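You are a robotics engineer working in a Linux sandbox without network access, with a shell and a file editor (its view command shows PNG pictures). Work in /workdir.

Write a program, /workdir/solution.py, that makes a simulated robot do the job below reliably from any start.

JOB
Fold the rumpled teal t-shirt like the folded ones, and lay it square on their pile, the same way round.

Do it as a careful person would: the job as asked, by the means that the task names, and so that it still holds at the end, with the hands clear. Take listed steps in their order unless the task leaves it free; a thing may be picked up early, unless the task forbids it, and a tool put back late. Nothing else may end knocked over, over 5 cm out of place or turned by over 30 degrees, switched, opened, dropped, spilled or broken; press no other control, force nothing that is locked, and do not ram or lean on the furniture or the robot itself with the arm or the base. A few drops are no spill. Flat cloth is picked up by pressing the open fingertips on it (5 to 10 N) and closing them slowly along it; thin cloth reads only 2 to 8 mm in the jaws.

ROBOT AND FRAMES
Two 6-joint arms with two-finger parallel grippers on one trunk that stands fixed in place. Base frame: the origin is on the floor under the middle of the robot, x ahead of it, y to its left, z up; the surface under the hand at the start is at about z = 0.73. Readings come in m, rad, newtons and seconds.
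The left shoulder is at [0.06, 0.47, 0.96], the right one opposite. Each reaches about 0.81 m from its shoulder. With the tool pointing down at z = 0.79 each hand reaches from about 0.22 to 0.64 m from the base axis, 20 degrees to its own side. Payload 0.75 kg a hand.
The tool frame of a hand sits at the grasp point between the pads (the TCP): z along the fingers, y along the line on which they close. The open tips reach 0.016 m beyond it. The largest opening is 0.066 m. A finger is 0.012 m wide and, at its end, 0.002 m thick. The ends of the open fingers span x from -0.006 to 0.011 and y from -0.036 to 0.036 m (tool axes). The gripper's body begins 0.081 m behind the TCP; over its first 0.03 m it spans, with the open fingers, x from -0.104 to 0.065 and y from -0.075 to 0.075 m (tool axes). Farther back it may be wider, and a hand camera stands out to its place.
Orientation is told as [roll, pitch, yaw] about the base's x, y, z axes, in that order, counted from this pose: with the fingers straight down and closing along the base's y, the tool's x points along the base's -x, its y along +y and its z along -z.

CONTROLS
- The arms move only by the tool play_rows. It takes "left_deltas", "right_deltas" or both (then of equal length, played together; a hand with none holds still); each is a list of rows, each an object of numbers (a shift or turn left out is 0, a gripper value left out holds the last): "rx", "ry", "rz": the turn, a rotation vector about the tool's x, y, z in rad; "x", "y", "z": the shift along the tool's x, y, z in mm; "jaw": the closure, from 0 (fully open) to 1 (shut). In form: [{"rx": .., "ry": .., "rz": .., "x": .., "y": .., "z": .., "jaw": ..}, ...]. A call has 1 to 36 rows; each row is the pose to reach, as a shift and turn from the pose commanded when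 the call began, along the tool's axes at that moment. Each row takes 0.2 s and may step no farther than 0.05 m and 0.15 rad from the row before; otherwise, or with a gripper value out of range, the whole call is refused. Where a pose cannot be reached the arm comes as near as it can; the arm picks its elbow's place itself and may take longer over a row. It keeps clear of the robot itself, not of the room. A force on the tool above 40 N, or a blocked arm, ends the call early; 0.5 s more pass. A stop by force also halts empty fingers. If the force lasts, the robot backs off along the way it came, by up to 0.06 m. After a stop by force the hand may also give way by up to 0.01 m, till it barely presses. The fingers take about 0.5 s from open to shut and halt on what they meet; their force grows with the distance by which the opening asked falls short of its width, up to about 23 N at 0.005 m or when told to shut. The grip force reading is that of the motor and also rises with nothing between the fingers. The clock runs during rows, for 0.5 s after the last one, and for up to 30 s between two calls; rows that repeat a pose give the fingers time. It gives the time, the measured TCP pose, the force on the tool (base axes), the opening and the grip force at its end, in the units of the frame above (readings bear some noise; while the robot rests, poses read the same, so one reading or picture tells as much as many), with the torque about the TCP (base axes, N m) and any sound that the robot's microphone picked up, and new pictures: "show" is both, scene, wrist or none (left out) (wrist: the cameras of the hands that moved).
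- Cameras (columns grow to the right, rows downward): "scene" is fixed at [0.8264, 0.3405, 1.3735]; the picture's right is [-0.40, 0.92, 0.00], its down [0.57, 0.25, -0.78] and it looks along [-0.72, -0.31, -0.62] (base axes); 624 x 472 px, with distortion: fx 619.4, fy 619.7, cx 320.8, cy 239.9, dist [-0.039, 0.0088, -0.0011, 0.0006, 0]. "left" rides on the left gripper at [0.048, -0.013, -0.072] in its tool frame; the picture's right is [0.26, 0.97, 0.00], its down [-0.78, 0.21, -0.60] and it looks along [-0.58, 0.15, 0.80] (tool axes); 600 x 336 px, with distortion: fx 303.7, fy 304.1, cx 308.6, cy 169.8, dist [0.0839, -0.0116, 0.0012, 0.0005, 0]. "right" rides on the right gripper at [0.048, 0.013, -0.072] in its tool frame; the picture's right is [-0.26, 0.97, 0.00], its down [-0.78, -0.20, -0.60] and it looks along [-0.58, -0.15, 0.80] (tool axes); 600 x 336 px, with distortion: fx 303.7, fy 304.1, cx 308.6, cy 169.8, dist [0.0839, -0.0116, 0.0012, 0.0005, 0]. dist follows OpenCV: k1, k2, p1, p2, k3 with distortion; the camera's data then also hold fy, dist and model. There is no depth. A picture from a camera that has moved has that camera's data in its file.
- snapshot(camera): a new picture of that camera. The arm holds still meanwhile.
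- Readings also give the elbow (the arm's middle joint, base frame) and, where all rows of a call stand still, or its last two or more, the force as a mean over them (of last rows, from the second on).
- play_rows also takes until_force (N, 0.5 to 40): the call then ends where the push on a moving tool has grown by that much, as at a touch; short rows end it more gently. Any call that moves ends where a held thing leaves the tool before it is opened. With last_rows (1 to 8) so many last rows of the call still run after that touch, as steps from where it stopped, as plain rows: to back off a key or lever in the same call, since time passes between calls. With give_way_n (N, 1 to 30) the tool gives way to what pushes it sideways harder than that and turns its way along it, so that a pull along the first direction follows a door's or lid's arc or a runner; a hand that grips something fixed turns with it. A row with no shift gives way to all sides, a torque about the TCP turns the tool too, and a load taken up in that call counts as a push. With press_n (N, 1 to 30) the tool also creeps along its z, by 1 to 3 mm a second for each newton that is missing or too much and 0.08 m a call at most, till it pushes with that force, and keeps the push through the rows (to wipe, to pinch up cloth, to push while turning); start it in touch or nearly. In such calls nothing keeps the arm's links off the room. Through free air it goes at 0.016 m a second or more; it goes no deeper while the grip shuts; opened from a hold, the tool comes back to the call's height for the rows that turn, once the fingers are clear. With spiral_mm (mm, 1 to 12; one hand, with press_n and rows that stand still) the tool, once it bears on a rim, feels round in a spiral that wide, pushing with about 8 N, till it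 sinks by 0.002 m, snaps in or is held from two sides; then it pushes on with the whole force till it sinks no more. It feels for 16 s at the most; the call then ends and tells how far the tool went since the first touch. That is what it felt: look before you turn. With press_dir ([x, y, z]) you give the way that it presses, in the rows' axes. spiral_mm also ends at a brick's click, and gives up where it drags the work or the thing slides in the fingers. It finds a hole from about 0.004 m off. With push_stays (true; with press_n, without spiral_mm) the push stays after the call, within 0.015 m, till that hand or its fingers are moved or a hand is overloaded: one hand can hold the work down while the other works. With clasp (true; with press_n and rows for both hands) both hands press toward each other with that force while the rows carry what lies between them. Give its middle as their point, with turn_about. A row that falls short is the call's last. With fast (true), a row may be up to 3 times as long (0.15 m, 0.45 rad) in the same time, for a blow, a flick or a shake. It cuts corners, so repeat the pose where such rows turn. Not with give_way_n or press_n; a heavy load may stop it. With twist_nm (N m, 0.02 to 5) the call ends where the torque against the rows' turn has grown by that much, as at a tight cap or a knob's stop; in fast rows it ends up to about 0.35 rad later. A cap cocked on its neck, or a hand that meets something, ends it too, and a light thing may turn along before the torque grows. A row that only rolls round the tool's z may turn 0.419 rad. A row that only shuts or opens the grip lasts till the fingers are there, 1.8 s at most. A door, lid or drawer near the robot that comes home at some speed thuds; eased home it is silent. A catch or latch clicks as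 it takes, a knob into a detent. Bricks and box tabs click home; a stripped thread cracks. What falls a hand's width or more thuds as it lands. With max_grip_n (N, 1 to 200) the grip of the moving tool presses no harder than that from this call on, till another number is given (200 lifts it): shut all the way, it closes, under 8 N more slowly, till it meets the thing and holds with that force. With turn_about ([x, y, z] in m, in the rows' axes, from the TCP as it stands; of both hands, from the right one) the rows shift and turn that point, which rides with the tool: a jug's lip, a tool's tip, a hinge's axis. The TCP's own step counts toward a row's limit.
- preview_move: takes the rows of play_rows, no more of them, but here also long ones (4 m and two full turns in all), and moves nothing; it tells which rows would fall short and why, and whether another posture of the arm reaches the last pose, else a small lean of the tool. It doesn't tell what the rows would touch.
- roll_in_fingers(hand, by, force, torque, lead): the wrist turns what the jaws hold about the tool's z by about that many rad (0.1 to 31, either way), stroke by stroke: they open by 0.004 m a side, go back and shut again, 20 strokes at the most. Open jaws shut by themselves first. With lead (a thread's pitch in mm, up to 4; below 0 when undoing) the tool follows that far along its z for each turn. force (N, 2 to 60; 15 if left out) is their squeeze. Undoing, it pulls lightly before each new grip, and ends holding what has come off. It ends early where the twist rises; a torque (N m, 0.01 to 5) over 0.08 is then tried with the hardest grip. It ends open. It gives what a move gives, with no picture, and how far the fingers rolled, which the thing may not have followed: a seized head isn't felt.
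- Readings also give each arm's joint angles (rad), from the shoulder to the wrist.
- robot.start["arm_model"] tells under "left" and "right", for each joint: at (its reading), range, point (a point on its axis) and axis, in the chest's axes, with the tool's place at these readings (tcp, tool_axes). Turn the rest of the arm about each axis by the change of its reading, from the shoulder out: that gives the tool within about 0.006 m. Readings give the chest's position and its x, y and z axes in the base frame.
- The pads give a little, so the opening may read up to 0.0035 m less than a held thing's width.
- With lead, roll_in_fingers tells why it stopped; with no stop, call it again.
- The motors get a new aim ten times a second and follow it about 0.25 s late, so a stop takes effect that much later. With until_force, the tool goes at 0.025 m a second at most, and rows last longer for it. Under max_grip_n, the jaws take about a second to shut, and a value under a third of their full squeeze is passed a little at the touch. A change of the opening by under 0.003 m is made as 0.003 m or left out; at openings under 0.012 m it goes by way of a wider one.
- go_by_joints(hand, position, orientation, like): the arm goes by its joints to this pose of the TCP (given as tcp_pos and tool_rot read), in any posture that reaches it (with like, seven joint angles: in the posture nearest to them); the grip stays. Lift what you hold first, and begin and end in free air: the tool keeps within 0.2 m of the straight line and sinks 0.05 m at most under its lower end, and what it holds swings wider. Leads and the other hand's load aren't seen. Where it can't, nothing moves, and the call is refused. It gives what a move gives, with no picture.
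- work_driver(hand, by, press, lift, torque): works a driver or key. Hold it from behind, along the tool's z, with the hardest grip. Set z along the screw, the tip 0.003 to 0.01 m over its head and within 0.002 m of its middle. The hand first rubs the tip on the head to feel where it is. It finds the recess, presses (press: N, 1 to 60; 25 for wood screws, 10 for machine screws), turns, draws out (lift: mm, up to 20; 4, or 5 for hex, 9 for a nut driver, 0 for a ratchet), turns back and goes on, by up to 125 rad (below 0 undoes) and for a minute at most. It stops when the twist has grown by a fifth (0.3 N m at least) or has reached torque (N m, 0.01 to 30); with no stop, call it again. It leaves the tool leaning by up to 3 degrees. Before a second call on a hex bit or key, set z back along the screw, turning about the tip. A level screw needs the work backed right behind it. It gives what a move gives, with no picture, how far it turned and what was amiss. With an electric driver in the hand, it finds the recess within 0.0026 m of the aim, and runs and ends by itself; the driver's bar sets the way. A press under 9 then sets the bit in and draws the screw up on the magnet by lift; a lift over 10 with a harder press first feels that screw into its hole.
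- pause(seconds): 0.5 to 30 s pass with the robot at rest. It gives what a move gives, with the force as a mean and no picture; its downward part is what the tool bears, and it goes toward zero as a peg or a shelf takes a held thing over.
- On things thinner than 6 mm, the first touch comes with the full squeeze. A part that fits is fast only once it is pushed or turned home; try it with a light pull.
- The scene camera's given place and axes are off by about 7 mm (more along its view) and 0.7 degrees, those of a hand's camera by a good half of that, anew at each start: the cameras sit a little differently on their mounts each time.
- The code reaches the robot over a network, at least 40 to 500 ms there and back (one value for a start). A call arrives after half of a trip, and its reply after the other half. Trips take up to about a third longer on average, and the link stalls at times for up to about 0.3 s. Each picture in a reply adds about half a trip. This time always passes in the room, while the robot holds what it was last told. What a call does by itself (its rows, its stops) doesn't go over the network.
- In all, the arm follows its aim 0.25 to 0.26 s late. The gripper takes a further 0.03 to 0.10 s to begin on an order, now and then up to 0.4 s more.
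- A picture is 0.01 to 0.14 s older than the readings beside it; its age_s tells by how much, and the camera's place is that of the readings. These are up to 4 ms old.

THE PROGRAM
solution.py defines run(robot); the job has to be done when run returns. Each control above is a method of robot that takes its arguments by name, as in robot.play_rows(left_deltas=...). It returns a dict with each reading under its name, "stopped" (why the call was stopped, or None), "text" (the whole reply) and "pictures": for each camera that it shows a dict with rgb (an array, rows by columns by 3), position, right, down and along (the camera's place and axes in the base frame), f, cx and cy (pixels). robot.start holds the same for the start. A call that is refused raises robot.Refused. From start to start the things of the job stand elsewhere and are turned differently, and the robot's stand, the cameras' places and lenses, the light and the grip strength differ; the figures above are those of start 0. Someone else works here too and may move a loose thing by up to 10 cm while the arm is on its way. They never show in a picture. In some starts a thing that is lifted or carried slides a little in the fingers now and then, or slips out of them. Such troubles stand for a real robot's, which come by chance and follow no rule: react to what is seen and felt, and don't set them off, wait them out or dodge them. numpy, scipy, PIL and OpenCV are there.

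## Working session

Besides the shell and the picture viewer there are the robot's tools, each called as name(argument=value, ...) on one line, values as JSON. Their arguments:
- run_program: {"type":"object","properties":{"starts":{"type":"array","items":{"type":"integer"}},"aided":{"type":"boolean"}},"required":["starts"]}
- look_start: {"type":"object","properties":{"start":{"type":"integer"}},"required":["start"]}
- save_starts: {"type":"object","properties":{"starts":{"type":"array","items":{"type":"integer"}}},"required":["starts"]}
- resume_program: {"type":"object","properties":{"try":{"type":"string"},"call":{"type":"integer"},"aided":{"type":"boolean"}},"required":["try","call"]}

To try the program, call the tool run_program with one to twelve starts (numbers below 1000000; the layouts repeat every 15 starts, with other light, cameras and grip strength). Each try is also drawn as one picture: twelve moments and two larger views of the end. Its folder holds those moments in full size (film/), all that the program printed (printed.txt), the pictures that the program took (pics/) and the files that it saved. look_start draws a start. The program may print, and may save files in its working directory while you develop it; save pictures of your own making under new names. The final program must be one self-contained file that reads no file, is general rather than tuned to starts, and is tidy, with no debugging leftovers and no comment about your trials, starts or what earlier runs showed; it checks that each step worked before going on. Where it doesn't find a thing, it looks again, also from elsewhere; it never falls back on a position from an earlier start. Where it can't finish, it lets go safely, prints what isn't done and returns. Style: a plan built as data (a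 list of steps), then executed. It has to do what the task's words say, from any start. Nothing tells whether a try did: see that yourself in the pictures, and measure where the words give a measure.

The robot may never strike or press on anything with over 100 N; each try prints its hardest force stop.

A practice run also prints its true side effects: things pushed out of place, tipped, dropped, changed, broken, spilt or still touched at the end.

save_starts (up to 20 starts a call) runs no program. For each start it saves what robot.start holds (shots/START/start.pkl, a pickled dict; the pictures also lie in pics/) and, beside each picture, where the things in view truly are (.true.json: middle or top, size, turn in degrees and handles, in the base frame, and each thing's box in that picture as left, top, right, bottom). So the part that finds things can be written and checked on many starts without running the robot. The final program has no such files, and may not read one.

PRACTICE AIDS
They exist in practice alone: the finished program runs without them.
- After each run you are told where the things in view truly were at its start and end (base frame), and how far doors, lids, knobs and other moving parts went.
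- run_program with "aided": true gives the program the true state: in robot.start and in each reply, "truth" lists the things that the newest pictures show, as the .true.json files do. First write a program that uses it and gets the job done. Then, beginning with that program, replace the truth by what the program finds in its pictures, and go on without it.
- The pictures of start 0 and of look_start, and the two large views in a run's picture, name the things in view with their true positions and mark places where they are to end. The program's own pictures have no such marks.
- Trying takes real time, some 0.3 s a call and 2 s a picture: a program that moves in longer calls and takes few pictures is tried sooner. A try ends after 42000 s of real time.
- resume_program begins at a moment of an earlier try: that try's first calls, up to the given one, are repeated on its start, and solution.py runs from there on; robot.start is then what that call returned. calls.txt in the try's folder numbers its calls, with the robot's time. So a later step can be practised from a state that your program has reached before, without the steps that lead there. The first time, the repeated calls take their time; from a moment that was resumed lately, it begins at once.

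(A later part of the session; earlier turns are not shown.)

```bash
cd /workdir; cat src/p5_job.py
```

```text
# ---------------------------------------------------------------- the job

def mirrored(*points):
    return np.r_[points, np.conj(points)]


SHAKE = Drape(0.44, [(0.34, 0.33), (0.29, 0.22), (0.0, 0.025)], mirrored(0.22j, 0.27 + 0.17j))
FLATTEN = Drape(0.29, [(0.41, 0.45), (0.29, 0.35), (0.04, 0.05), (0.0, 0.02)],
                mirrored(-0.01 + 0.16j, 0.33 + 0.19j, 0.42 + 0.1j))
FOLD = Drape(None, [(0.33, 0.35), (0.17, 0.18), (0.04, 0.05), (0.0, 0.02)],
             mirrored(-0.015 + 0.21j, 0.11 + 0.21j, 0.24 + 0.2j, 0.27 + 0.12j))
TUCK = Drape(None, [(0.01, 0.05), (0.055, 0.11), (0.09, 0.11), (0.01, 0.035), (-0.015, 0.02)], None)
HALVE = Drape(None, [(0.24, 0.255), (0.03, 0.05), (0.0, 0.025)], mirrored(-0.03 + 0.1j, 0.21 + 0.1j), 0.22)
STACK = Drape(None, [(0.22, 0.255), (0.205, 0.215), (0.03, 0.05), (0.0, 0.025)], None)

# A fold comes to lie this far beyond the line on which it was pinched.
FOLD_BULGE, CREST_BULGE = 0.02, 0.018
# The rounded edges of a shirt on the pile make it look this much smaller all round.
ROUNDING = 0.006
HEM_INSET, FOLD_STRETCH, FOLD_OPENING, PINCH_HEIGHT = 0.003, 0.015, 0.035, 0.001
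TAUT_FORCE, PULL_FORCE, PUSH_FORCE = 14, 10, 4
# The board under the pile: its top, its rim beside the shirts, and the way over which a slant grows e-fold in a push.
BOARD_Z, BOARD_RIM, SLEW = TABLE_Z + 0.008, 0.022, 0.177
LONGEST_SLIDE = 0.135


def shifted(poses, shift):
    return {arm: Pose(pose.position + shift, pose.axes) for arm, pose in poses.items()}


def parted(poses, shift):
    """The left hand shifted this way and the right hand the other."""
    return {arm: Pose(pose.position + at(arm.side * shift, 0.0), pose.axes) for arm, pose in poses.items()}


def cheapest(moves):
    return min(moves, key=lambda move: move.cost)


def ring(middle, radius):
    return middle + radius * np.exp(0.25j * np.pi * np.arange(8))


class Job:
    """What the robot knows of the table, and the steps and tests that PLAN is made of."""

    def __init__(self, robot):
        self.body = Body(robot)
        self.arms = self.body.arms
        self.samples = {}
        self.table = self.pile = self.home = self.cloth = self.hem = self.front = self.package = None
        self.on_pile = self.pile_moved = False
        self.held, self.empty_pinches, self.stack_miss = (), 0, 0j

    # -------------------------------------------------------- looking

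    def travel(self, poses, opening, show=None):
        """Bring hands to these poses through free air; a hand that is not needed gets out of the way first."""
        rests = {arm: posture(arm, *OVERVIEWS[-1]) for arm in self.arms if arm not in poses}
        rests = {arm: rest for arm, rest in rests.items() if rows_needed(arm.goal, rest) > 0.5}
        stopped = (rests and self.body.move(Way(rests), between=by_joints)
                   or self.body.move(Way(poses, opening), Way(poses), between=by_joints, show=show))
        if stopped:
            raise Setback(stopped)

    def view_from(self, poses):
        self.travel(poses, JAW_SPAN, "wrist")
        views = self.body.views()
        self.samples.update((view.arm, view) for view in views)
        return views

    def views_from(self, postures):
        return [view for numbers in postures for view in self.view_from({arm: posture(arm, *numbers) for arm in self.arms})]

    def close_views(self, points, z, count, earlier=()):
        arm, views = min(self.arms, key=lambda arm: abs(flat(arm.shoulder) - points.mean())), list(earlier)
        for _ in range(count):
            views += self.view_from({arm: vantage(self.samples[arm], points, z, views)})
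        return views

    def survey(self):
        """Calibrate the arms and find the table and the pile; a second round looks from other places."""
        views = []
        for offset in (0, (-0.02, 0.03, -0.01, 0.15, 0.05, -0.05)):
            views += self.views_from(np.add(SURVEY, offset))
            for arm in self.arms:
                mask_fingers(arm, views)
            table = find_table(views) if len(calibrate(self.arms, views)) >= 10 else None
            near = None if table is None else spot_pile(views, table)
            if near is not None:
                self.measure_pile(near)
                self.table = table
                return
        raise Setback("the table or the pile cannot be made out")

    def measure_pile(self, near):
        """Find the pile close to a point: by its orange shirt, or by the teal one once that covers it."""
        views = []
        for radius in (0.14, 0.19, 0.24):
            views = self.close_views(ring(near, radius), TABLE_Z + 0.06, 2 if views else 3, views)
            pile = self.pile_under_shirt(views) if self.on_pile else find_pile(views, near)
            if pile:
                self.pile = pile
                self.home = self.home if self.pile_moved else pile
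                return
        raise Setback("the pile cannot be made out")

    def pile_under_shirt(self, views):
        cloth = Cloth(views, self.cloth.z)
        package = cloth.folded(cloth.z) if cloth.whole else None
        if package is None:
            return None
        slant, offset = package.collar / self.package.collar, self.pile.middle - self.package.middle
        self.cloth, self.package = cloth, package
        return self.pile._replace(middle=package.middle + slant * offset, collar=slant * self.pile.collar)

    def look(self):
        """Find the shirt and work out how it lies."""
        if self.table is None:
            self.survey()
        self.hem = self.front = self.package = None
        if self.on_pile:
            self.cloth = Cloth(self.close_views(ring(self.pile.middle, 0.16), self.pile.top, 3), self.pile.top + 0.018)
            self.on_pile = self.cloth.area > 0 and (self.cloth.inside(ring(self.pile.middle, 0.06)) > 0).any()
        if not self.on_pile:
            views = self.views_from(OVERVIEWS)
            self.cloth = Cloth(views)
            if not self.cloth.whole:
                views += self.views_from([numbers for numbers in SURVEY if numbers not in OVERVIEWS])
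                self.cloth = Cloth(views)
            if self.cloth.area < 0.008:
                raise Setback("the shirt cannot be found")
            if self.cloth.area < 0.055:
                self.cloth = Cloth(views, TABLE_Z + 0.02)
            elif self.is_pile_home():
                self.hem, self.front = self.cloth.hem(), self.cloth.front()
        self.package = self.cloth.folded(self.cloth.z)

    def room(self, *piles):
        """How far each cell of ROOM_GRID lies inside the table's edge and clear of the pile, or piles."""
        return np.min([self.table] + [beyond(pile, ROOM_GRID.points) - 0.04 for pile in (self.pile, *piles)], 0)

    # -------------------------------------------------------- tests

    @property
    def width(self):
        return self.pile.width + 2 * ROUNDING

    @property
    def length(self):
        return self.pile.length + 2 * ROUNDING

    def is_pile_home(self):
        return abs(self.pile.middle - self.home.middle) < 0.03 and abs(np.angle(self.pile.collar / self.home.collar)) < 0.3

    def is_at_hand(self):
        return not self.on_pile and self.is_pile_home() and self.pinch_effort(*self.cloth.tips(0.024, self.held), LOOSE) < 20

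    def shows_hem(self):
        return self.hem is not None

    def lies_face_up(self):
        return self.front is not None

    def is_neat(self, side):
        return abs(self.front.half_width(side) - self.width / 2) < 0.018 and self.front.unevenness(side) < 0.014

    def has_one_fold(self):
        return self.front is not None and len(self.front.open) == 1 and self.is_neat(-self.front.open[0])

    def is_strip(self):
        return (self.front is not None and self.is_neat(1) and self.is_neat(-1)
                and abs(self.front.half_width(1) + self.front.half_width(-1) - self.width) < 0.018)

    def is_folded(self):
        package = self.package
        return (package is not None and abs(package.width - self.width) < 0.026 and abs(package.length - self.length) < 0.026
                and beyond(package, self.cloth.outline).max() < 0.017)

    def is_ready_to_stack(self):
        return self.is_folded() and (self.on_pile or self.is_pile_near())

    def is_pile_near(self):
        return self.stack_effort(self.pile) < self.stack_effort(self.station()) + 3

    def is_stacked(self):
        if not (self.on_pile and self.is_folded()):
            return False
        misses = (corners_of(self.package) - corners_of(self.pile._replace(width=self.width, length=self.length))) / self.pile.collar
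        return max(np.abs(misses.real).max(), np.abs(misses.imag).max()) < 0.023

    def is_done(self):
        return self.is_stacked() and self.is_pile_home()

    # -------------------------------------------------------- handling cloth

    def pinch(self, poses, opening):
        """Set the open fingertips on the cloth and close them along it; each empty pinch makes the next go deeper."""
        body, height = self.body, PINCH_HEIGHT - 0.002 * min(self.empty_pinches, 2)
        poses = {arm: Pose(pose.position + (height + 0.008 * abs(pose.axes[2, 0])) * UP, pose.axes)
                 for arm, pose in poses.items()}
        self.travel(shifted(poses, 0.14 * UP), opening)
        if body.move(Way(shifted(poses, 0.035 * UP), rows=4), show="wrist") or not all([arm.settle() for arm in poses]):
            raise Setback("the hands cannot get at the shirt")
        if self.cloth.has_moved(body.views()):
            raise Setback("the shirt has been moved")
        stopped = body.move(Way(shifted(poses, 0.012 * UP)), Way(poses, rows=2), Way(poses, 0.0))
        if stopped:
            raise Setback(stopped)
        if min(arm.width for arm in poses) < 0.0008:
            self.empty_pinches += 1
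            raise Setback("a pinch came up empty")

    def let_go(self, arms, away=0j):
        """Open the hands where they are, then take them up."""
        poses = {arm: arm.goal for arm in arms}
        if self.body.move(Way(poses, 0.03), Way(shifted(poses, at(away, 0.025)), rows=2), Way(shifted(poses, at(away, 0.14)))):
            self.body.move(Way({arm: Pose(arm.goal.position + 0.1 * UP, arm.goal.axes) for arm in arms}, 0.03))

    def withdraw(self):
        """Open and raise whichever hand is down at the table."""
        low = [arm for arm in self.arms if arm.pose().position[2] < TABLE_Z + 0.13]
        if low:
            self.let_go(low)

    def pull_taut(self, poses, line, most):
        """Part the hands until the cloth between them pulls; returns how far each went."""
        self.body.move(Way(parted(poses, 0.015 * line), rows=2))
        self.body.move(Way(parted(poses, most * line)), until_force=TAUT_FORCE)
        return np.mean([arm.side * (flat(arm.goal.position - pose.position) / line).real for arm, pose in poses.items()]) * line

    def perform(self, move, opening, drape=None, spread=0.0):
        """Pinch, carry and let go. Where the drape begins, the cloth may be spread by up to so much."""
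        self.pinch(move.poses[0], opening)
        hang, last = len(move.holds) - len((drape or TUCK).way) + 1 if drape else 3, move.holds[-1]
        ways = [Way(poses) for poses in move.poses]
        stopped = self.body.move(*ways[1:hang])
        if spread > 0.03 and not stopped:
            gained = self.pull_taut(move.poses[hang - 1], last.line, spread / 2)
            ways = [Way(parted(poses, gained)) for poses in move.poses]
        if self.body.move(*ways[hang - bool(stopped):]):
            self.body.move(ways[-1])
        self.held = [flat(arm.goal.position + FINGERTIP * arm.goal.axes[:, 2]) for arm in move.poses[0]]
        self.let_go(move.poses[0], 0.015 * unit(last.middle - move.holds[-2].middle))

    def pinch_effort(self, first, second, leans=ROUGH):
        return np.min([effort(self.arms, [hold], leans) for hold in pinches(first, second)], 0)

    def takes(self, first, second, leans=FINE):
        """The ways of pinching two points that are not much harder than the easiest."""
        holds = pinches(first, second)
        efforts = [effort(self.arms, [hold], leans) for hold in holds]
        return [hold for hold, own in zip(holds, efforts) if own < min(efforts) + 4]

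    # -------------------------------------------------------- steps with the shirt

    def fetch(self):
        """Drag the shirt by one end to where both hands can take it."""
        if not (self.on_pile or self.is_pile_home()):
            return self.return_pile()
        places = ROOM_GRID.points[::6, ::6][self.room()[::6, ::6] > 0.05]
        tips, floor = ([self.pile.middle] * 2, self.pile.top) if self.on_pile else (self.cloth.tips(0.024), TABLE_Z)
        moves = []
        for tip, other in (tips, tips[::-1]):
            apart = np.abs(other - places)
            costs = (self.pinch_effort(places, places + unit(other - places) * np.clip(apart, 0.3, SHAKE.span))
                     + excess((0.38 - apart) / 0.03) + 5 * np.abs(places - tip))
            for arm in self.arms:
                best = np.argmin(costs + excess((np.abs(places - flat(arm.shoulder)) - 0.64) / 0.02))
                holds = [Hold(tip + share * (places[best] - tip), z, unit(places[best] - tip))
                         for share, z in ((0, floor), (0.1, floor + 0.08), (0.5, floor + 0.12), (1, TABLE_Z + 0.025))]
                move = plan_move([arm], holds, LOOSE)
                moves.append(move._replace(cost=move.cost + costs[best]))
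        self.perform(cheapest(moves), 0.04)

    def shake_out(self):
        """Lift the shirt by its two furthest tips, pull it taut and lay it down again."""
        def afterwards(place):
            return self.pinch_effort(place(0.25 + 0.145j), place(0.25 - 0.145j))

        tips = self.cloth.tips(0.024, self.held)
        drape = SHAKE._replace(span=max(abs(tips[0] - tips[1]), 0.28))
        move = cheapest(plan_drape(self.arms, self.room(), pinch, drape, 1, afterwards, LOOSE) for pinch in self.takes(*tips, LOOSE))
        self.perform(move, 0.04, drape, SHAKE.span - drape.span)

    def lay_flat(self):
        """Lift the shirt by the corners of its hem and lay it down with the print on top."""
        def afterwards(place):
            return np.min([self.pinch_effort(place(0.015 + offset), place(0.395 + offset)) for offset in (0.07j, -0.07j)], 0)

        way, emblem = unit(self.hem[-1] - self.hem[0]), self.cloth.emblem
        first, last = self.hem[0] + way * (0.014 + 1j * HEM_INSET), self.hem[-1] + way * (-0.014 + 1j * HEM_INSET)
        face_up = emblem is not None and ((emblem - first) / way).imag > 0.24 and self.cloth.reach(emblem, 1j * way) > 0.08
        move = cheapest(plan_drape(self.arms, self.room(), pinch, FLATTEN, np.sign((pinch.line / way).real) * (-1 if face_up else 1),
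                                   afterwards) for pinch in self.takes(first, last))
        self.perform(move, FOLD_OPENING, FLATTEN)

    def tuck_holds(self, pinch, inward):
        trail = np.sign((inward / (-1j * pinch.line)).real)
        return [pinch] + drape_holds(TUCK._replace(span=pinch.span + FOLD_STRETCH), pinch.middle, pinch.line, trail)

    def fold_side(self):
        """Lift the shirt by a line beside its middle and lay it down on the side that hangs behind.

        An earlier fold on the other side falls open meanwhile.
        """
        offset, front, moves = self.width / 2 - FOLD_BULGE, self.front, []

        def afterwards(collar_side, place):
            ends, inward = (place(2 * offset + 0.19j), place(2 * offset - 0.19j)), place(0) - place(1)
            across = Hold(place(offset), TABLE_Z, 1j * (place(1j * collar_side) - place(0)), self.width - 0.024)
            return effort(self.arms, self.tuck_holds(pinches(*ends)[0], inward)) + effort(self.arms, [across], WRY)

        for side in front.open or [min((1, -1), key=front.unevenness)]:
            for pinch in self.takes(*front.ends(side * min(offset, front.half_width(side) - 0.012))):
                trail = np.sign((-side * 1j * front.way / (-1j * pinch.line)).real)
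                moves.append(plan_drape(self.arms, self.room(), pinch, FOLD._replace(span=pinch.span + FOLD_STRETCH), trail,
                                        partial(afterwards, np.sign((front.way / pinch.line).real))))
        self.perform(cheapest(moves), FOLD_OPENING, FOLD)

    def tuck_side(self):
        """Lift the second fold line just high enough for the open side to slip under it."""
        front, side = self.front, self.front.open[0]
        offset = self.width / 2 - FOLD_BULGE + 0.7 * (self.width / 2 - front.half_width(-side))
        self.perform(cheapest(plan_move(self.arms, self.tuck_holds(pinch, -side * 1j * front.way))
                              for pinch in self.takes(*front.ends(side * offset))), FOLD_OPENING)

    def halve(self):
        """Lift the strip across its middle and lay it down on its lower half, clear of the pile's way."""
        front, station = self.front, self.station()

        def afterwards(place):
            collar = place(1) - place(0)
            return (effort(self.arms, [Hold(place(0), TABLE_Z, 1j * collar, self.width - 0.034)], WRY)
                    + 0.5 * np.angle(collar / station.collar) ** 2)

        room = self.room(*(station._replace(middle=middle + 0.02j * station.collar)
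                           for middle in np.linspace(self.pile.middle, station.middle, 5)))
        middle = front.place(front.length - self.length + 0.005)
        pinch = pinches(*(middle + way * (self.cloth.reach(middle, way) - 0.011) for way in (1j * front.way, -1j * front.way)))[0]
        self.perform(plan_drape(self.arms, room, pinch, HALVE._replace(span=pinch.span + 0.005), 1, afterwards), FOLD_OPENING, HALVE)

    def stack_holds(self, pile, span, length):
        return drape_holds(STACK._replace(span=span), pile.middle + pile.collar * (CREST_BULGE - length / 2), 1j * pile.collar, 1, pile.top)

    def stack_effort(self, pile):
        holds = self.stack_holds(pile._replace(collar=pile.collar + 0 * pile.middle), self.width - 0.029, self.length)
        return effort(self.arms, holds[::-1])

    def stack(self):
        """Lift the folded shirt by the corners of its bottom fold and lay it down on the pile, collar first."""
        package, pile = self.package, self.pile
        corners = package.middle + package.collar * (0.012 - package.length / 2 + np.array([1j, -1j]) * (package.width / 2 - 0.017))
        pinch = pinches(*corners)[0]
        if self.on_pile:
            pinch = pinch._replace(z=pile.top + 0.002)
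            self.stack_miss += 0.7 * (package.middle - pile.middle)
        holds = self.stack_holds(pile._replace(middle=pile.middle - self.stack_miss), pinch.span + 0.005, package.length)
        lift = lifting(pinch, holds[0], swing_between(pinch.line, holds[0].line), holds[0].z - pinch.z)
        self.perform(plan_move(self.arms, [pinch] + lift + holds), 0.05, STACK)
        self.on_pile = True

    # -------------------------------------------------------- steps with the pile

    def station(self):
        """The nearest place on the table at which both hands can lay a shirt on the pile."""
        home = self.home
        shifts = np.add.outer(np.linspace(-0.15, 0.1, 11), 1j * np.linspace(-0.42, 0.42, 43)).ravel()
        shifts = home.collar * shifts[np.abs(shifts.real) <= 0.5 * np.abs(shifts.imag)]
        margins = ROOM_GRID.sample(self.table, corners_of(home)[:, None] + shifts)
        costs = (self.stack_effort(home._replace(middle=home.middle + shifts)) + 25 * np.abs(shifts)
                 + excess((np.minimum(margins[:, np.abs(shifts).argmin(), None], 0.02) - margins) / 0.005).sum(0))
        return home._replace(middle=home.middle + shifts[costs.argmin()])

    def slide_pile(self, goal, pull):
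        """Move the pile a stretch toward a goal: pull the board by a fingertip on its rim, or push it by its edge.

        The spot that is touched is the one that also turns the board the way the goal lies.
        """
        body, pile, sign = self.body, self.pile, -1 if pull else 1
        shift = goal.middle - pile.middle
        shift /= np.ceil(abs(shift) / LONGEST_SLIDE)
        side = max((1j, -1j, 1, -1), key=lambda side: (-sign * shift / pile.collar / side).real)
        half = (pile.length if side.real else pile.width) / 2 + (BOARD_RIM / 2 if pull else BOARD_RIM)
        spots = side * (half + 1j * np.linspace(-0.07, 0.07, 29))
        slant = np.clip(np.angle(goal.collar / pile.collar), -abs(shift), abs(shift))
        ways = shift + spots * pile.collar * (np.exp(1j * slant) - 1)
        best = np.argmin(np.abs(np.angle(-sign * spots * pile.collar / ways) * (np.exp(sign * np.abs(ways) / SLEW) - 1) - slant))
        touch, outward = pile.middle + pile.collar * spots[best], side * pile.collar
        points = [touch + (0 if pull else 0.018 * outward), touch + ways[best] + 0.012 * unit(ways[best])]
        first, last = cheapest(poking(arm, points, BOARD_Z if pull else TABLE_Z, -outward) for arm in self.arms).poses
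        arm, aside = next(iter(first)), at(0.015 * outward, 0.0)
        self.travel(shifted(first, 2 * aside + 0.13 * UP), 0.0)
        if (body.move(Way(shifted(first, aside + 0.012 * UP), rows=10), Way(shifted(first, 0.5 * aside + 0.008 * UP)))
                or not arm.settle() or body.move(Way(shifted(first, 0.005 * UP)), Way(first))):
            raise Setback("the hand cannot get at the board")
        self.pile_moved = True
        body.move(Way(first, rows=4), Way(last, rows=int(abs(shift) / 0.014) + 1),
                  press_n=PULL_FORCE if pull else PUSH_FORCE, press_dir=(-arm.command.axes[2]).tolist())
        rest = {arm: arm.pose()}
        body.move(Way(shifted(rest, 0.06 * UP + (0 if pull else aside))), Way(shifted(rest, 3 * aside + 0.22 * UP)),
                  Way(shifted(rest, 3 * aside + 0.18 * UP), rows=2))
        arm.settle()
        self.measure_pile(pile.middle + shift)

    def draw_pile(self):
        self.measure_pile(self.pile.middle)
        for _ in range(5):
            if not self.is_pile_near():
                self.slide_pile(self.station(), pull=True)

    def return_pile(self):
        """Push the pile back, stopping a little short so that the board stays on the table."""
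        goal = self.home._replace(middle=self.home.middle + 0.008 * unit(self.pile.middle - self.home.middle))
        self.measure_pile(self.pile.middle)
        for _ in range(5):
            if abs(self.pile.middle - goal.middle) > 0.018:
                self.slide_pile(goal, pull=False)


# ---------------------------------------------------------------- the plan

Step = namedtuple("Step", "name act done")

PLAN = [
    Step("bring the shirt within reach of both hands", Job.fetch, Job.is_at_hand),
    Step("shake it out until its hem shows", Job.shake_out, Job.shows_hem),
    Step("lay it flat and face up", Job.lay_flat, Job.lies_face_up),
    Step("fold one side under", Job.fold_side, Job.has_one_fold),
    Step("tuck the other side under", Job.tuck_side, Job.is_strip),
    Step("fold it in half", Job.halve, Job.is_folded),
    Step("draw the pile within reach of both hands", Job.draw_pile, Job.is_ready_to_stack),
    Step("lay the shirt square on the pile", Job.stack, Job.is_stacked),
    Step("slide the pile back to its place", Job.return_pile, Job.is_done),
]
MOST_STEPS, MOST_REPEATS = 30, 3


def execute(job, plan):
    """Look, then take the step after the furthest one whose result shows; returns the steps that are left.

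    Where an early step keeps failing, the shirt is taken up afresh.
    """
    left, taken = plan, []
    for _ in range(MOST_STEPS):
        try:
            job.look()
            left = plan[next((k for k in range(len(plan), 0, -1) if plan[k - 1].done(job)), 0):]
            if not left:
                break
            step = left[0]
            if taken[-MOST_REPEATS:] == [step] * MOST_REPEATS and not job.is_folded():
                step = plan[1] if step not in plan[:2] else plan[0]
            taken.append(step)
            print(step.name)
            step.act(job)
        except (Setback, job.body.robot.Refused) as setback:
            print(f"  setback: {setback}")
            job.withdraw()
    return left


def run(robot):
    job = Job(robot)
    left = execute(job, PLAN)
    try:
        if left and job.pile_moved and not job.is_pile_home():
            job.return_pile()
        job.travel({arm: posture(arm, *OVERVIEWS[-1]) for arm in job.arms}, JAW_SPAN)
    except (Setback, robot.Refused) as setback:
        print(f"  setback: {setback}")
        job.withdraw()
    print("Not done: " + "; ".join(step.name for step in left) if left else "Done: the shirt lies folded on the pile.")
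```

```bash
cd /workdir; cat src/p2_view.py
```

```text
# ---------------------------------------------------------------- pictures

def blur(image, sigma):
    return cv2.GaussianBlur(np.asarray(image, np.float32), (0, 0), sigma)


def morph(mask, operation, radius):
    disc = cv2.getStructuringElement(cv2.MORPH_ELLIPSE, (2 * radius + 1,) * 2)
    return cv2.morphologyEx(mask.astype(np.uint8), operation, disc) > 0


def outline_of(mask):
    """The pixels round the largest patch of a mask, or None."""
    contours = cv2.findContours(mask.astype(np.uint8), cv2.RETR_EXTERNAL, cv2.CHAIN_APPROX_NONE)[0]
    return max(contours, key=cv2.contourArea) if contours else None


def filled(contour, shape):
    mask = np.zeros(shape, np.uint8)
    return mask > 0 if contour is None else cv2.drawContours(mask, [contour], 0, 1, -1) > 0


class Grid:
    """A regular grid over a horizontal plane: rows run along x, columns along y."""

    def __init__(self, low, high, cell):
        self.low, self.cell = low, cell
        self.points = np.arange(low.real, high.real, cell)[:, None] + 1j * np.arange(low.imag, high.imag, cell)
        self.shape = self.points.shape

    def place_of(self, contour):
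        return self.low + self.cell * (contour[:, 0, 1] + 1j * contour[:, 0, 0])

    def sample(self, image, points):
        """The image's values at these points, interpolated."""
        index = (np.asarray(points) - self.low) / self.cell
        row, column = np.clip(index.real, 0, self.shape[0] - 1.001), np.clip(index.imag, 0, self.shape[1] - 1.001)
        i, j, u, v = row.astype(int), column.astype(int), row % 1, column % 1
        return ((1 - u) * ((1 - v) * image[i, j] + v * image[i, j + 1])
                + u * ((1 - v) * image[i + 1, j] + v * image[i + 1, j + 1]))

    def depth(self, mask):
        """How far each cell lies inside the mask; negative outside."""
        inner, outer = (cv2.distanceTransform(part.astype(np.uint8), cv2.DIST_L2, 5) for part in (mask, ~mask))
        return self.cell * np.where(mask, inner - 0.5, 0.5 - outer)


class View:
    """A hand camera's picture, the kinds of surface in it, and the camera's true place."""

    def __init__(self, arm, picture):
        self.arm, self.rgb = arm, picture["rgb"]
        self.lens = np.array([[picture["f"], 0, picture["cx"]], [0, picture["fy"], picture["cy"]], [0, 0, 1]])
        self.distortion = np.asarray(picture["dist"], float)
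        self.read = Pose(np.asarray(picture["position"], float),
                         np.stack([picture["right"], picture["down"], picture["along"]], 1))
        self.mount = Pose(arm.read.axes.T @ (self.read.position - arm.read.position), arm.read.axes.T @ self.read.axes)
        self.slope = arm.error_slope(arm.angles, self.read.position)
        self.twist = self.slope @ arm.errors
        red, green, blue = np.moveaxis(blur(self.rgb, 0.8) + 4, -1, 0)
        redness, blueness = np.log(red / green), np.log(blue / green)
        self.blueness = blueness
        self.shade = np.log(self.rgb.sum(-1, dtype=np.float32) + 10)
        self.teal = (redness < -0.22) & (blueness < 0.3 * -redness) & (green > 45)
        self.light = (red + green + blue) / np.percentile(red + green + blue, 85)
        self.hidden = morph(morph(~self.teal & (self.light < 0.42), cv2.MORPH_OPEN, 3), cv2.MORPH_DILATE, 4)
        if arm.fingers is not None and arm.width > JAW_SPAN - 0.004:
            self.hidden |= arm.fingers
        self.wood = (blueness < -0.24) & (blueness > -0.8) & (np.abs(redness + 0.6 * blueness) < 0.13)
        self.yellow = (blueness < -0.15) & (redness > -0.22) & (redness < 0.02 - 0.15 * blueness)
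        self.orange = (redness > 0.33) & (redness > -1.3 * blueness) & (blueness < -0.05)

    def camera(self):
        return Pose(self.read.position + self.twist[:3], turn(self.twist[3:]) @ self.read.axes)

    def pixels_of(self, ray):
        x, y = (ray[..., k] / np.maximum(ray[..., 2], 1e-3) for k in (0, 1))
        k1, k2, p1, p2, k3 = self.distortion
        r = np.minimum(x * x + y * y, 2.5)
        gain = 1 + r * (k1 + r * (k2 + r * k3))
        bent = np.stack([x * gain + 2 * p1 * x * y + p2 * (r + 2 * x * x),
                         y * gain + 2 * p2 * x * y + p1 * (r + 2 * y * y)], -1)
        return np.where((r < 2.5)[..., None], bent * self.lens.diagonal()[:2] + self.lens[:2, 2], -9).astype(np.float32)

    def chart(self, grid, z, *images):
        """Where the plane at this height is in sight, then each image as it lies on that plane."""
        pixels = self.pixels_of(self.rays_to(grid.points, z))
        layers = [cv2.remap(np.asarray(image, np.float32), pixels, None, cv2.INTER_LINEAR)
                  for image in (~self.hidden, *images)]
        return [layers[0] > 0.99] + layers[1:]

    def footprint(self, points):
        """The length of table that one pixel covers at these points."""
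        origin = self.camera().position
        height = origin[2] - TABLE_Z
        return (np.abs(points - flat(origin)) ** 2 + height ** 2) / (height * self.lens[0, 0])

    def drift(self, points):
        """How these charted points of the table move as the camera shifts and turns."""
        ray = at(points, TABLE_Z) - self.camera().position
        moves = [axis + 0 * ray for axis in np.eye(3)] + [np.cross(axis, ray) for axis in np.eye(3)]
        return np.stack([move[:, :2] - ray[:, :2] * move[:, 2:] / ray[:, 2:] for move in moves], -1)

    def rays_to(self, points, z=TABLE_Z):
        origin, axes = self.camera()
        return (at(points, z) - origin) @ axes

    def points_of(self, rays):
        origin, axes = self.camera()
        rays = rays @ axes.T
        return flat(origin + rays * (TABLE_Z - origin[2]) / rays[:, 2:])


def mask_fingers(arm, views):
    """The open fingers are what is dark in nearly every picture of a hand's camera."""
    own = [view for view in views if view.arm is arm]
    dark = np.percentile([view.light for view in own], 70, axis=0) < 0.6
    arm.fingers = morph(morph(dark, cv2.MORPH_OPEN, 3), cv2.MORPH_DILATE, 4)
    for view in own:
        view.hidden |= arm.fingers


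# ---------------------------------------------------------------- calibration

GRAIN_GRID = Grid(0.14 - 0.6j, 0.955 + 0.455j, 0.002)
PATCH = 24

# Patches of the table in one view: their numbers, the rays to them, and how sharply each is fixed.
Ties = namedtuple("Ties", "view patches rays weights")


def grain(view):
    """The table's fine texture, charted and of even contrast, and where it is known."""
    bare = morph(morph(view.wood, cv2.MORPH_CLOSE, 2), cv2.MORPH_ERODE, 5)
    seen, shade, bare = view.chart(GRAIN_GRID, TABLE_Z, view.shade, bare)
    known = (seen & (bare > 0.99) & (view.footprint(GRAIN_GRID.points) < 0.005)).astype(np.float32)

    def mean(image, sigma):
        return blur(image * known, sigma) / (blur(known, sigma) + 1e-3)

    detail = mean(shade, 0.8) - mean(shade, 4)
    return np.clip(detail / np.sqrt(mean(detail ** 2, 8) + 1e-6), -2, 2) * known, known


def search_grain(view, pattern, covered):
    """Shift and turn a view on the table to where its grain best fits the pattern."""
    texture, known = grain(view)
    middle = np.argwhere(known).mean(0)
    spectra = [np.fft.rfft2(image) for image in (pattern, covered)]
    fits = []
    for degrees in np.arange(-10.5, 10.6, 1.5):
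        warp = cv2.getRotationMatrix2D(tuple(middle[::-1]), degrees, 1)
        match, overlap = (np.roll(np.fft.irfft2(spectrum * np.fft.rfft2(cv2.warpAffine(image, warp, known.shape[::-1])).conj(),
                                                known.shape), (35, 35), (0, 1))[:71, :71]
                          for spectrum, image in zip(spectra, (texture, known)))
        score = match / np.sqrt(np.abs(overlap) + 1000)
        fits.append((score.max(), np.radians(degrees), np.unravel_index(score.argmax(), score.shape)))
    _, angle, (rows, columns) = max(fits)
    pivot = GRAIN_GRID.low + GRAIN_GRID.cell * complex(*middle)
    shift = (flat(view.camera().position) - pivot) * (np.exp(1j * angle) - 1)
    view.twist = view.twist + np.r_[at(shift + GRAIN_GRID.cell * complex(rows - 35, columns - 35), 0.0), angle * UP]


def tie_grain(view, pattern, covered, scales):
    """Settle a view on the pattern, coarse to fine; None where the two do not agree."""
    for scale in scales:
        texture, known = grain(view)
        texture, wanted = blur(texture, scale), blur(pattern, scale)
        shared = morph(known * covered, cv2.MORPH_ERODE, 2)
        if shared.sum() < 2000:
            return None
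        gradient = np.stack(np.gradient((texture + wanted) / 2, GRAIN_GRID.cell), -1)[shared]
        slope = np.einsum("ni,nia->na", gradient, view.drift(GRAIN_GRID.points[shared]))
        misfit = (texture - wanted)[shared]
        trust = 1 / (1 + 2 * misfit ** 2)
        damping = np.diag([3e5] * 3 + [3e4] * 3)
        view.twist = view.twist + 1.5 * np.linalg.solve(slope.T * trust @ slope + damping, slope.T * trust @ misfit)
    if np.corrcoef(texture[shared], wanted[shared])[0, 1] < 0.6:
        return None
    cells = np.argwhere(shared) // PATCH
    patches, index = np.unique(cells[:, 0] * 100 + cells[:, 1], return_inverse=True)
    weights = np.zeros((len(patches), 2, 2))
    np.add.at(weights, index, gradient[:, :, None] * gradient[:, None, :] * trust[:, None, None] / 30)
    middles = GRAIN_GRID.low + GRAIN_GRID.cell * PATCH * (patches // 100 + 1j * (patches % 100) + 0.5 + 0.5j)
    return Ties(view, patches, view.rays_to(middles), weights)


def fit_errors(arms, ties):
    """Find the errors of the arms with which all views put each patch in the same place.

    Returns the views that agree with the result.
    """
    patches, size = np.unique(np.concatenate([tie.patches for tie in ties])), len(ERROR_SIZES)
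    prior = np.diag(np.tile(ERROR_SIZES, len(arms)) ** -2.0)
    trust = np.ones(len(ties))
    for _ in range(20):
        errors = np.concatenate([arm.errors for arm in arms])
        terms, total = [], np.zeros((len(patches), 2, 2)) + np.eye(2)
        mean_place, mean_slope = np.zeros((len(patches), 2)), np.zeros((len(patches), 2, len(errors)))
        for tie, share in zip(ties, trust):
            view, index = tie.view, np.searchsorted(patches, tie.patches)
            view.twist = view.slope @ view.arm.errors
            points = view.points_of(tie.rays)
            place, slope = at(points, 0.0)[:, :2], np.zeros((len(points), 2, len(errors)))
            first = size * arms.index(view.arm)
            slope[..., first:first + size] = view.drift(points) @ view.slope
            weights = share * (tie.weights + 1e4 * np.eye(2))
            total[index] += weights
            mean_place[index] += np.einsum("nij,nj->ni", weights, place)
            mean_slope[index] += weights @ slope
            terms.append((index, place, slope, weights))
        total -= np.eye(2)
        mean_place, mean_slope = np.linalg.solve(total, mean_place[..., None])[..., 0], np.linalg.solve(total, mean_slope)
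        normal, pull, misfits = prior.copy(), prior @ errors, []
        for index, place, slope, weights in terms:
            miss, slope = place - mean_place[index], slope - mean_slope[index]
            normal += np.einsum("nia,nib->ab", slope, weights @ slope)
            pull += np.einsum("nia,nij,nj->a", slope, weights, miss)
            misfits.append(np.sqrt(np.mean(miss ** 2)))
        for arm, part in zip(arms, np.split(errors - np.linalg.solve(normal, pull), len(arms))):
            arm.errors = part
        trust = 1 / (1 + (np.array(misfits) / max(1.5 * np.median(misfits), 0.001)) ** 2) ** 2
    return [tie.view for tie, misfit in zip(ties, misfits) if misfit < 0.004]


def calibrate(arms, views):
    """Set the arms' errors from overlapping views of the table; returns the views that bear them out."""
    areas = {view: grain(view)[1].sum() for view in views}
    views = sorted((view for view in views if areas[view] > 3000), key=areas.get, reverse=True)
    if len(views) < 4:
        return []
    total, count = grain(views[0])
    ties = {views[0]: None}
    for view in views[1:] * 2:
        if view not in ties:
            view.twist = view.slope @ view.arm.errors
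            pattern = total / np.sqrt(np.maximum(count * (count + 1) / 2, 1))
            search_grain(view, pattern, (count > 0).astype(np.float32))
            if tie_grain(view, pattern, count > 0, (2, 1.5, 1.2, 1, 0.7, 0.7)):
                ties[view] = grain(view)
                total, count = total + ties[view][0], count + ties[view][1]
    agreeing = list(ties)
    for _ in range(3):
        charts = {view: grain(view) for view in agreeing}
        total, count = (sum(chart[k] for chart in charts.values()) for k in (0, 1))
        found = []
        for view in views:
            texture, known = charts.get(view, (0, 0))
            found.append(tie_grain(view, (total - texture) / np.maximum(count - known, 1), count > known, (1.2, 0.8, 0.7)))
        found = [tie for tie in found if tie]
        if len(found) < 4:
            return []
        agreeing = fit_errors(arms, found)
        for view in views:
            view.twist = view.slope @ view.arm.errors
        if len(agreeing) < 4:
            return []
    return agreeing
```

```bash
cd /workdir; cat src/p3_find.py
```

```text
# ---------------------------------------------------------------- finding things

ROOM_GRID = Grid(0.05 - 0.9j, 1.2 + 0.7j, 0.004)
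CLOTH_GRID = Grid(0.08 - 0.7j, 1.0 + 0.6j, 0.002)
CLOTH_Z = TABLE_Z + 0.005

# The small t-shirt as it lies flat.
HEM_WIDTH, SHIRT_LENGTH, NECK_TO_PRINT = 0.318, 0.43, 0.146

# A folded shirt: its middle, the direction of its collar, its size and the height of its top.
Folded = namedtuple("Folded", "middle collar width length top")


def corners_of(folded):
    return folded.middle + folded.collar * (np.array([1, 1, -1, -1]) * folded.length
                                            + np.array([1j, -1j, -1j, 1j]) * folded.width) / 2


def beyond(folded, points):
    """How far these points lie outside a folded shirt's box."""
    local = (points - folded.middle) / folded.collar
    return np.maximum(np.abs(local.real) - folded.length / 2, np.abs(local.imag) - folded.width / 2)


def mosaic(views, grid, z, *kinds):
    """Blend of the views' layers on a plane, the nearest and steepest counting most; and the views per cell."""
    total, weights, count = 0, 0, 0
    for view in views:
        seen, *layers = view.chart(grid, z, *(getattr(view, kind) for kind in kinds))
        weight = seen * (0.002 / view.footprint(grid.points)) ** 3
        total, weights, count = total + weight * np.array(layers), weights + weight, count + seen
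    return (*(total / (weights + 1e-9)), count)


def find_table(views):
    """How far each cell of ROOM_GRID lies inside the table's edge.

    The table is where the views' grain agrees, and the wood of the same colour that adjoins it.
    """
    textures = np.array([grain(view)[0] for view in views])
    pairs = np.abs(textures).sum(0) ** 2 - (textures ** 2).sum(0)
    agreement = blur(textures.sum(0) ** 2 - (textures ** 2).sum(0), 6) / (blur(pairs, 6) + 1)
    sure = morph(GRAIN_GRID.sample(np.pad(agreement[2:-2, 2:-2], 2), ROOM_GRID.points) > 0.65, cv2.MORPH_OPEN, 6)
    sure = filled(outline_of(morph(sure, cv2.MORPH_ERODE, 3)), ROOM_GRID.shape)
    if sure.sum() * ROOM_GRID.cell ** 2 < 0.06:
        return None
    wood, blueness, count = mosaic(views, ROOM_GRID, TABLE_Z, "wood", "blueness")
    alike = (wood > 0.7) & (count >= 2) & (blueness < np.median(blueness[sure & (wood > 0.7)]) + 0.11)
    _, patches = cv2.connectedComponents(morph(alike | sure, cv2.MORPH_OPEN, 6).astype(np.uint8))
    hull = cv2.convexHull(outline_of(patches == np.bincount(patches[sure]).argmax()))
    box = filled(cv2.boxPoints(cv2.minAreaRect(hull)).round().astype(np.int32)[:, None], ROOM_GRID.shape)
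    return ROOM_GRID.depth(filled(hull, ROOM_GRID.shape) | morph(box, cv2.MORPH_OPEN, 28))


def spot_pile(views, table):
    """Roughly where the pile's top shirt lies."""
    orange, _ = mosaic(views, ROOM_GRID, TABLE_Z + 0.04, "orange")
    contour = outline_of(morph((orange > 0.5) & (table > -0.08), cv2.MORPH_OPEN, 6))
    if contour is None or cv2.contourArea(contour) * ROOM_GRID.cell ** 2 < 0.01:
        return None
    return ROOM_GRID.points[filled(contour, ROOM_GRID.shape)].mean()


def evenly(points):
    """An outline anticlockwise, smoothed, with a point every 2 mm."""
    if np.sum(points.conj() * np.roll(points, -1)).imag < 0:
        points = points[::-1]
    points = sum(np.roll(points, k) for k in (-1, 0, 1)) / 3
    arc = np.r_[0, np.cumsum(np.abs(np.roll(points, -1) - points))]
    return np.interp(np.arange(0, arc[-1], 0.002), arc, np.r_[points, points[:1]])


def fit_rectangle(points):
    """Middle, long direction, width and length of the box that most of an outline follows."""
    ways = np.exp(1j * np.radians(np.arange(0, 180, 0.5)))
    local = points * ways.conj()[:, None]
    low, high = (np.percentile([local.real, local.imag], share, axis=2) for share in (8, 92))
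    size = high - low
    off = np.minimum(np.abs([local.real, local.imag] - low[..., None]), np.abs([local.real, local.imag] - high[..., None]))
    best = np.argmin(np.where(size[0] >= size[1], np.minimum(off.min(0) ** 2, 0.008 ** 2).sum(1), np.inf))
    return complex(*(low + high)[:, best] / 2) * ways[best], ways[best], size[1, best], size[0, best]


def find_pile(views, near):
    """The pile's top shirt, from views that see it from different sides."""
    grid = Grid(near - 0.22 - 0.22j, near + 0.22 + 0.22j, 0.002)

    def agreement(z):
        charts = [view.chart(grid, z, view.orange) for view in views]
        count, hits = sum(seen for seen, _ in charts), sum(seen * orange for seen, orange in charts)
        return ((hits > count - 0.5) & (count >= 2)).sum() / (((hits > 0.5) & (count >= 2)).sum() + 1)

    z = max(TABLE_Z + np.arange(0.01, 0.12, 0.004), key=agreement)
    orange, shade, count = mosaic(views, grid, z, "orange", "shade")
    mask = morph(orange > 0.6, cv2.MORPH_OPEN, 2)
    contour = outline_of(mask)
    if contour is None or len(contour) < 200 or (grid.sample(count, grid.place_of(contour)) < 1).mean() > 0.03:
        return None
    outline = evenly(grid.place_of(contour))
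    middle, way, width, length = fit_rectangle(outline)
    inside = morph(mask, cv2.MORPH_ERODE, 3)
    lines = np.abs(blur(shade, 0.8) - blur(shade, 2.5))
    local = (grid.points - middle) / way
    ends = [lines[inside & (np.abs(local.imag) < 0.06) & (np.abs(sign * local.real - length / 2 + 0.035) < 0.03)].mean()
            for sign in (1, -1)]
    if not (0.12 < width < length < 0.3 and max(ends) > 1.3 * min(ends)):
        return None
    way = way if ends[0] > ends[1] else -way
    along = ((outline - middle) / way).real
    return Folded(middle + way * (along.max() - length / 2) / 2, way, width, along.max() + length / 2, z + 0.011)


class Cloth:
    """The teal shirt as it lies: its outline, and the print if that shows."""

    def __init__(self, views, z=CLOTH_Z):
        grid, self.z = CLOTH_GRID, z
        teal, yellow, shade, count = mosaic(views, grid, z, "teal", "yellow", "shade")
        body = morph(teal > 0.7, cv2.MORPH_OPEN, 1)
        emblem = (yellow > 0.5) & morph(body, cv2.MORPH_CLOSE, 22)
        contour = outline_of(morph(body | emblem | (teal + yellow > 0.7) & morph(emblem, cv2.MORPH_DILATE, 2),
                                   cv2.MORPH_CLOSE, 1))
        self.mask = filled(contour, grid.shape)
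        self.area = self.mask.sum() * grid.cell ** 2
        self.whole = self.area > 0.008 and (count[morph(self.mask, cv2.MORPH_DILATE, 3)] == 0).sum() < 25
        if self.area == 0:
            return
        self.middle = grid.points[self.mask].mean()
        self.depth = grid.depth(self.mask)
        self.outline = evenly(grid.place_of(contour))
        self.plain = plain = morph(self.mask & ~morph(emblem, cv2.MORPH_DILATE, 2), cv2.MORPH_ERODE, 2)
        self.creases = plain * (blur(shade * plain, 3) / (blur(plain, 3) + 1e-3)
                                - blur(shade * plain, 0.7) / (blur(plain, 0.7) + 1e-3))
        disc = morph(emblem & self.mask, cv2.MORPH_OPEN, 8)
        self.emblem = grid.points[disc].mean() if disc.sum() * grid.cell ** 2 > 0.0012 else None

    def inside(self, points):
        return CLOTH_GRID.sample(self.depth, points)

    def has_moved(self, views):
        """Whether these views show bare table where the cloth lay."""
        wood, yellow, _ = mosaic(views, CLOTH_GRID, self.z, "wood", "yellow")
        return morph((wood > 0.8) & (yellow < 0.2) & (self.depth > 0.01) & self.plain, cv2.MORPH_OPEN, 3).sum() > 80

    def tips(self, inset, held=()):
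        """Two points just inside the ends of the cloth's longest extent, by preference not those last held."""
        spans = np.abs(self.outline[:, None] - self.outline)
        pairs = self.outline[np.argwhere(spans == maximum_filter(spans, 41, mode="wrap"))]
        same = (np.abs(pairs[..., None] - np.asarray(held)) < 0.08).any(-1).all(-1)
        cells = CLOTH_GRID.points[self.mask]
        return [tip + inset * unit(cells[np.abs(cells - tip) < 0.04].mean() - tip)
                for tip in pairs[np.argmax(np.abs(pairs[:, 0] - pairs[:, 1]) - 0.12 * same)]]

    def corners(self, span=15):
        """Indices of the outline's outward corners, and the angles it turns by there."""
        line = self.outline
        bend = np.angle((np.roll(line, -span) - line) / (line - np.roll(line, span)))
        peak = np.max([np.roll(bend, k) for k in range(-span // 2, span // 2 + 1)], 0)
        found = np.flatnonzero((bend == peak) & (bend > 0.7))
        return found, bend[found]

    def hem(self):
        """The stretch of the outline, corner to corner, that is the hem; None if it does not show."""
        line, best = self.outline, (1.0, None)
        corners, _ = self.corners()
        for first in corners:
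            for last in corners:
                edge = np.roll(line, -first)[:(last - first) % len(line) + 1]
                chord = edge[-1] - edge[0]
                if not -0.045 < abs(chord) - HEM_WIDTH < 0.03:
                    continue
                way = unit(chord)
                bow = np.abs(((edge - edge[0]) / way).imag).max()
                behind = edge[0] + chord * np.linspace(0.1, 0.9, 17)[:, None] + 1j * way * np.linspace(0.025, 0.12, 8)
                sides = [np.roll(line, -index)[step * 25] - line[index] for index, step in ((first, -1), (last, 1))]
                skew = max(abs(np.angle(side / (1j * way))) for side in sides)
                stitches = CLOTH_GRID.sample(self.creases, edge[10:-10, None] + 1j * way * np.arange(0.012, 0.03, 0.001))
                doubt = (((abs(chord) - HEM_WIDTH) / 0.06) ** 2 + (bow / 0.04) ** 2 + (skew / 0.9) ** 2
                         + 5 * (self.inside(behind) < 0).mean() + 0.5 * (stitches.mean(0).max() < 0.008))
                if doubt < best[0]:
                    best = (doubt, edge)
        return best[1]

    def reach(self, points, way, limit=0.4):
        """How far the cloth goes on from each of these points in one direction."""
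        steps = np.arange(0, limit, 0.001)
        outside = self.inside(np.asarray(points)[..., None] + np.asarray(way)[..., None] * steps) < 0
        return np.where(outside.any(-1), steps[outside.argmax(-1)], limit)

    def folded(self, top):
        """The shirt's box where it lies folded with the print on top, else None."""
        middle, way, width, length = fit_rectangle(self.outline)
        if self.emblem is None or length > 0.3 or self.area < 0.8 * width * length:
            return None
        way = max((way * 1j ** k for k in range(4)), key=lambda way: ((middle - self.emblem) / way).real)
        local = (self.outline - middle) / way
        crest, neck = np.percentile(local.real, 8), local.real[np.abs(local.imag) < 0.07].max()
        right, left = np.percentile(local.imag, (8, 92))
        return Folded(middle + way * complex(crest + neck, right + left) / 2, way, left - right, neck - crest, top)

    def front(self):
        """The shirt's frame where it lies face up from hem to neck, else None."""
        if self.emblem is None:
            return None
        ways = np.exp(1j * np.radians(np.arange(0, 360, 2.0)))[:, None]
        starts = self.emblem + 1j * ways * np.linspace(-0.05, 0.05, 11)
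        above, below = self.reach(starts, ways), self.reach(starts, -ways)
        misfit = (np.abs(above - NECK_TO_PRINT).mean(1) + np.abs(below - SHIRT_LENGTH + NECK_TO_PRINT).mean(1)
                  + 3 * below.std(1))
        if misfit.min() > 0.06:
            return None
        way = ways[misfit.argmin(), 0]
        across = np.arange(-0.09, 0.0905, 0.002)
        top = self.reach(self.emblem + 1j * way * across, way)
        notch, first, last = max((np.mean(np.linspace(top[i], top[j], j - i + 1) - top[i:j + 1]), i, j)
                                 for i in range(len(top)) for j in range(i + 35, min(i + 66, len(top)))
                                 if abs(across[i] + across[j]) < 0.07)
        horns = self.emblem + way * (top[[first, last]] + 1j * across[[first, last]])
        hem = self.emblem - way * np.median(below[misfit.argmin()])
        if notch < 0.003 or abs(abs(horns.mean() - hem) - SHIRT_LENGTH) > 0.025:
            return None
        return Front(self, horns.mean())


class Front:
    """A shirt lying face up. Its frame has the hem at 0, x toward the neck and y to the left.

    The x axis runs through the neck, parallel to the sides that are folded, or else to the seams.
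    """

    def __init__(self, cloth, neck):
        self.cloth, self.neck = cloth, neck
        self.set_way(unit(neck - cloth.emblem))
        for _ in range(2):
            self.open = [side for side in (1, -1) if np.median(self.edge(side, 0.2).imag * side) > 0.13]
            folded = [side for side in (1, -1) if side not in self.open]
            edges = [self.edge(side, 0.34 if folded else 0.2) for side in folded or self.open]
            slopes = [np.median(np.angle(edge[12:] - edge[:-12])) for edge in edges]
            self.set_way(self.way * np.exp(1j * np.clip(np.mean(slopes), -0.15, 0.15)))

    def set_way(self, way):
        start = self.neck - way * NECK_TO_PRINT
        self.way, self.length = way, NECK_TO_PRINT + np.median(self.cloth.reach(start + 1j * way * np.linspace(-0.05, 0.05, 11), -way))

    def place(self, local):
        return self.neck + self.way * (local - self.length)

    def edge(self, side, up_to):
        """One side's edge from the hem up, in the shirt's frame."""
        rows = np.linspace(0.025, up_to, 30)
        return rows + 1j * side * self.cloth.reach(self.place(rows), side * 1j * self.way)

    def half_width(self, side):
        return np.median(side * self.edge(side, 0.34).imag)

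    def unevenness(self, side):
        """The most that one side sticks out of its line or falls short of it."""
        local = (self.cloth.outline - self.place(0)) / self.way
        half = self.half_width(side)
        return max((side * local.imag).max() - half, 0.7 * (half - (side * self.edge(side, 0.34).imag).min()))

    def ends(self, offset, inset=0.02):
        """The points just inside hem and shoulder on a line beside the middle."""
        starts = self.place(np.array([0.1, self.length - 0.1]) + 1j * offset)
        ways = np.array([-self.way, self.way])
        return starts + ways * (np.minimum(self.cloth.reach(starts, ways), [0.12, 0.095]) - inset)
```

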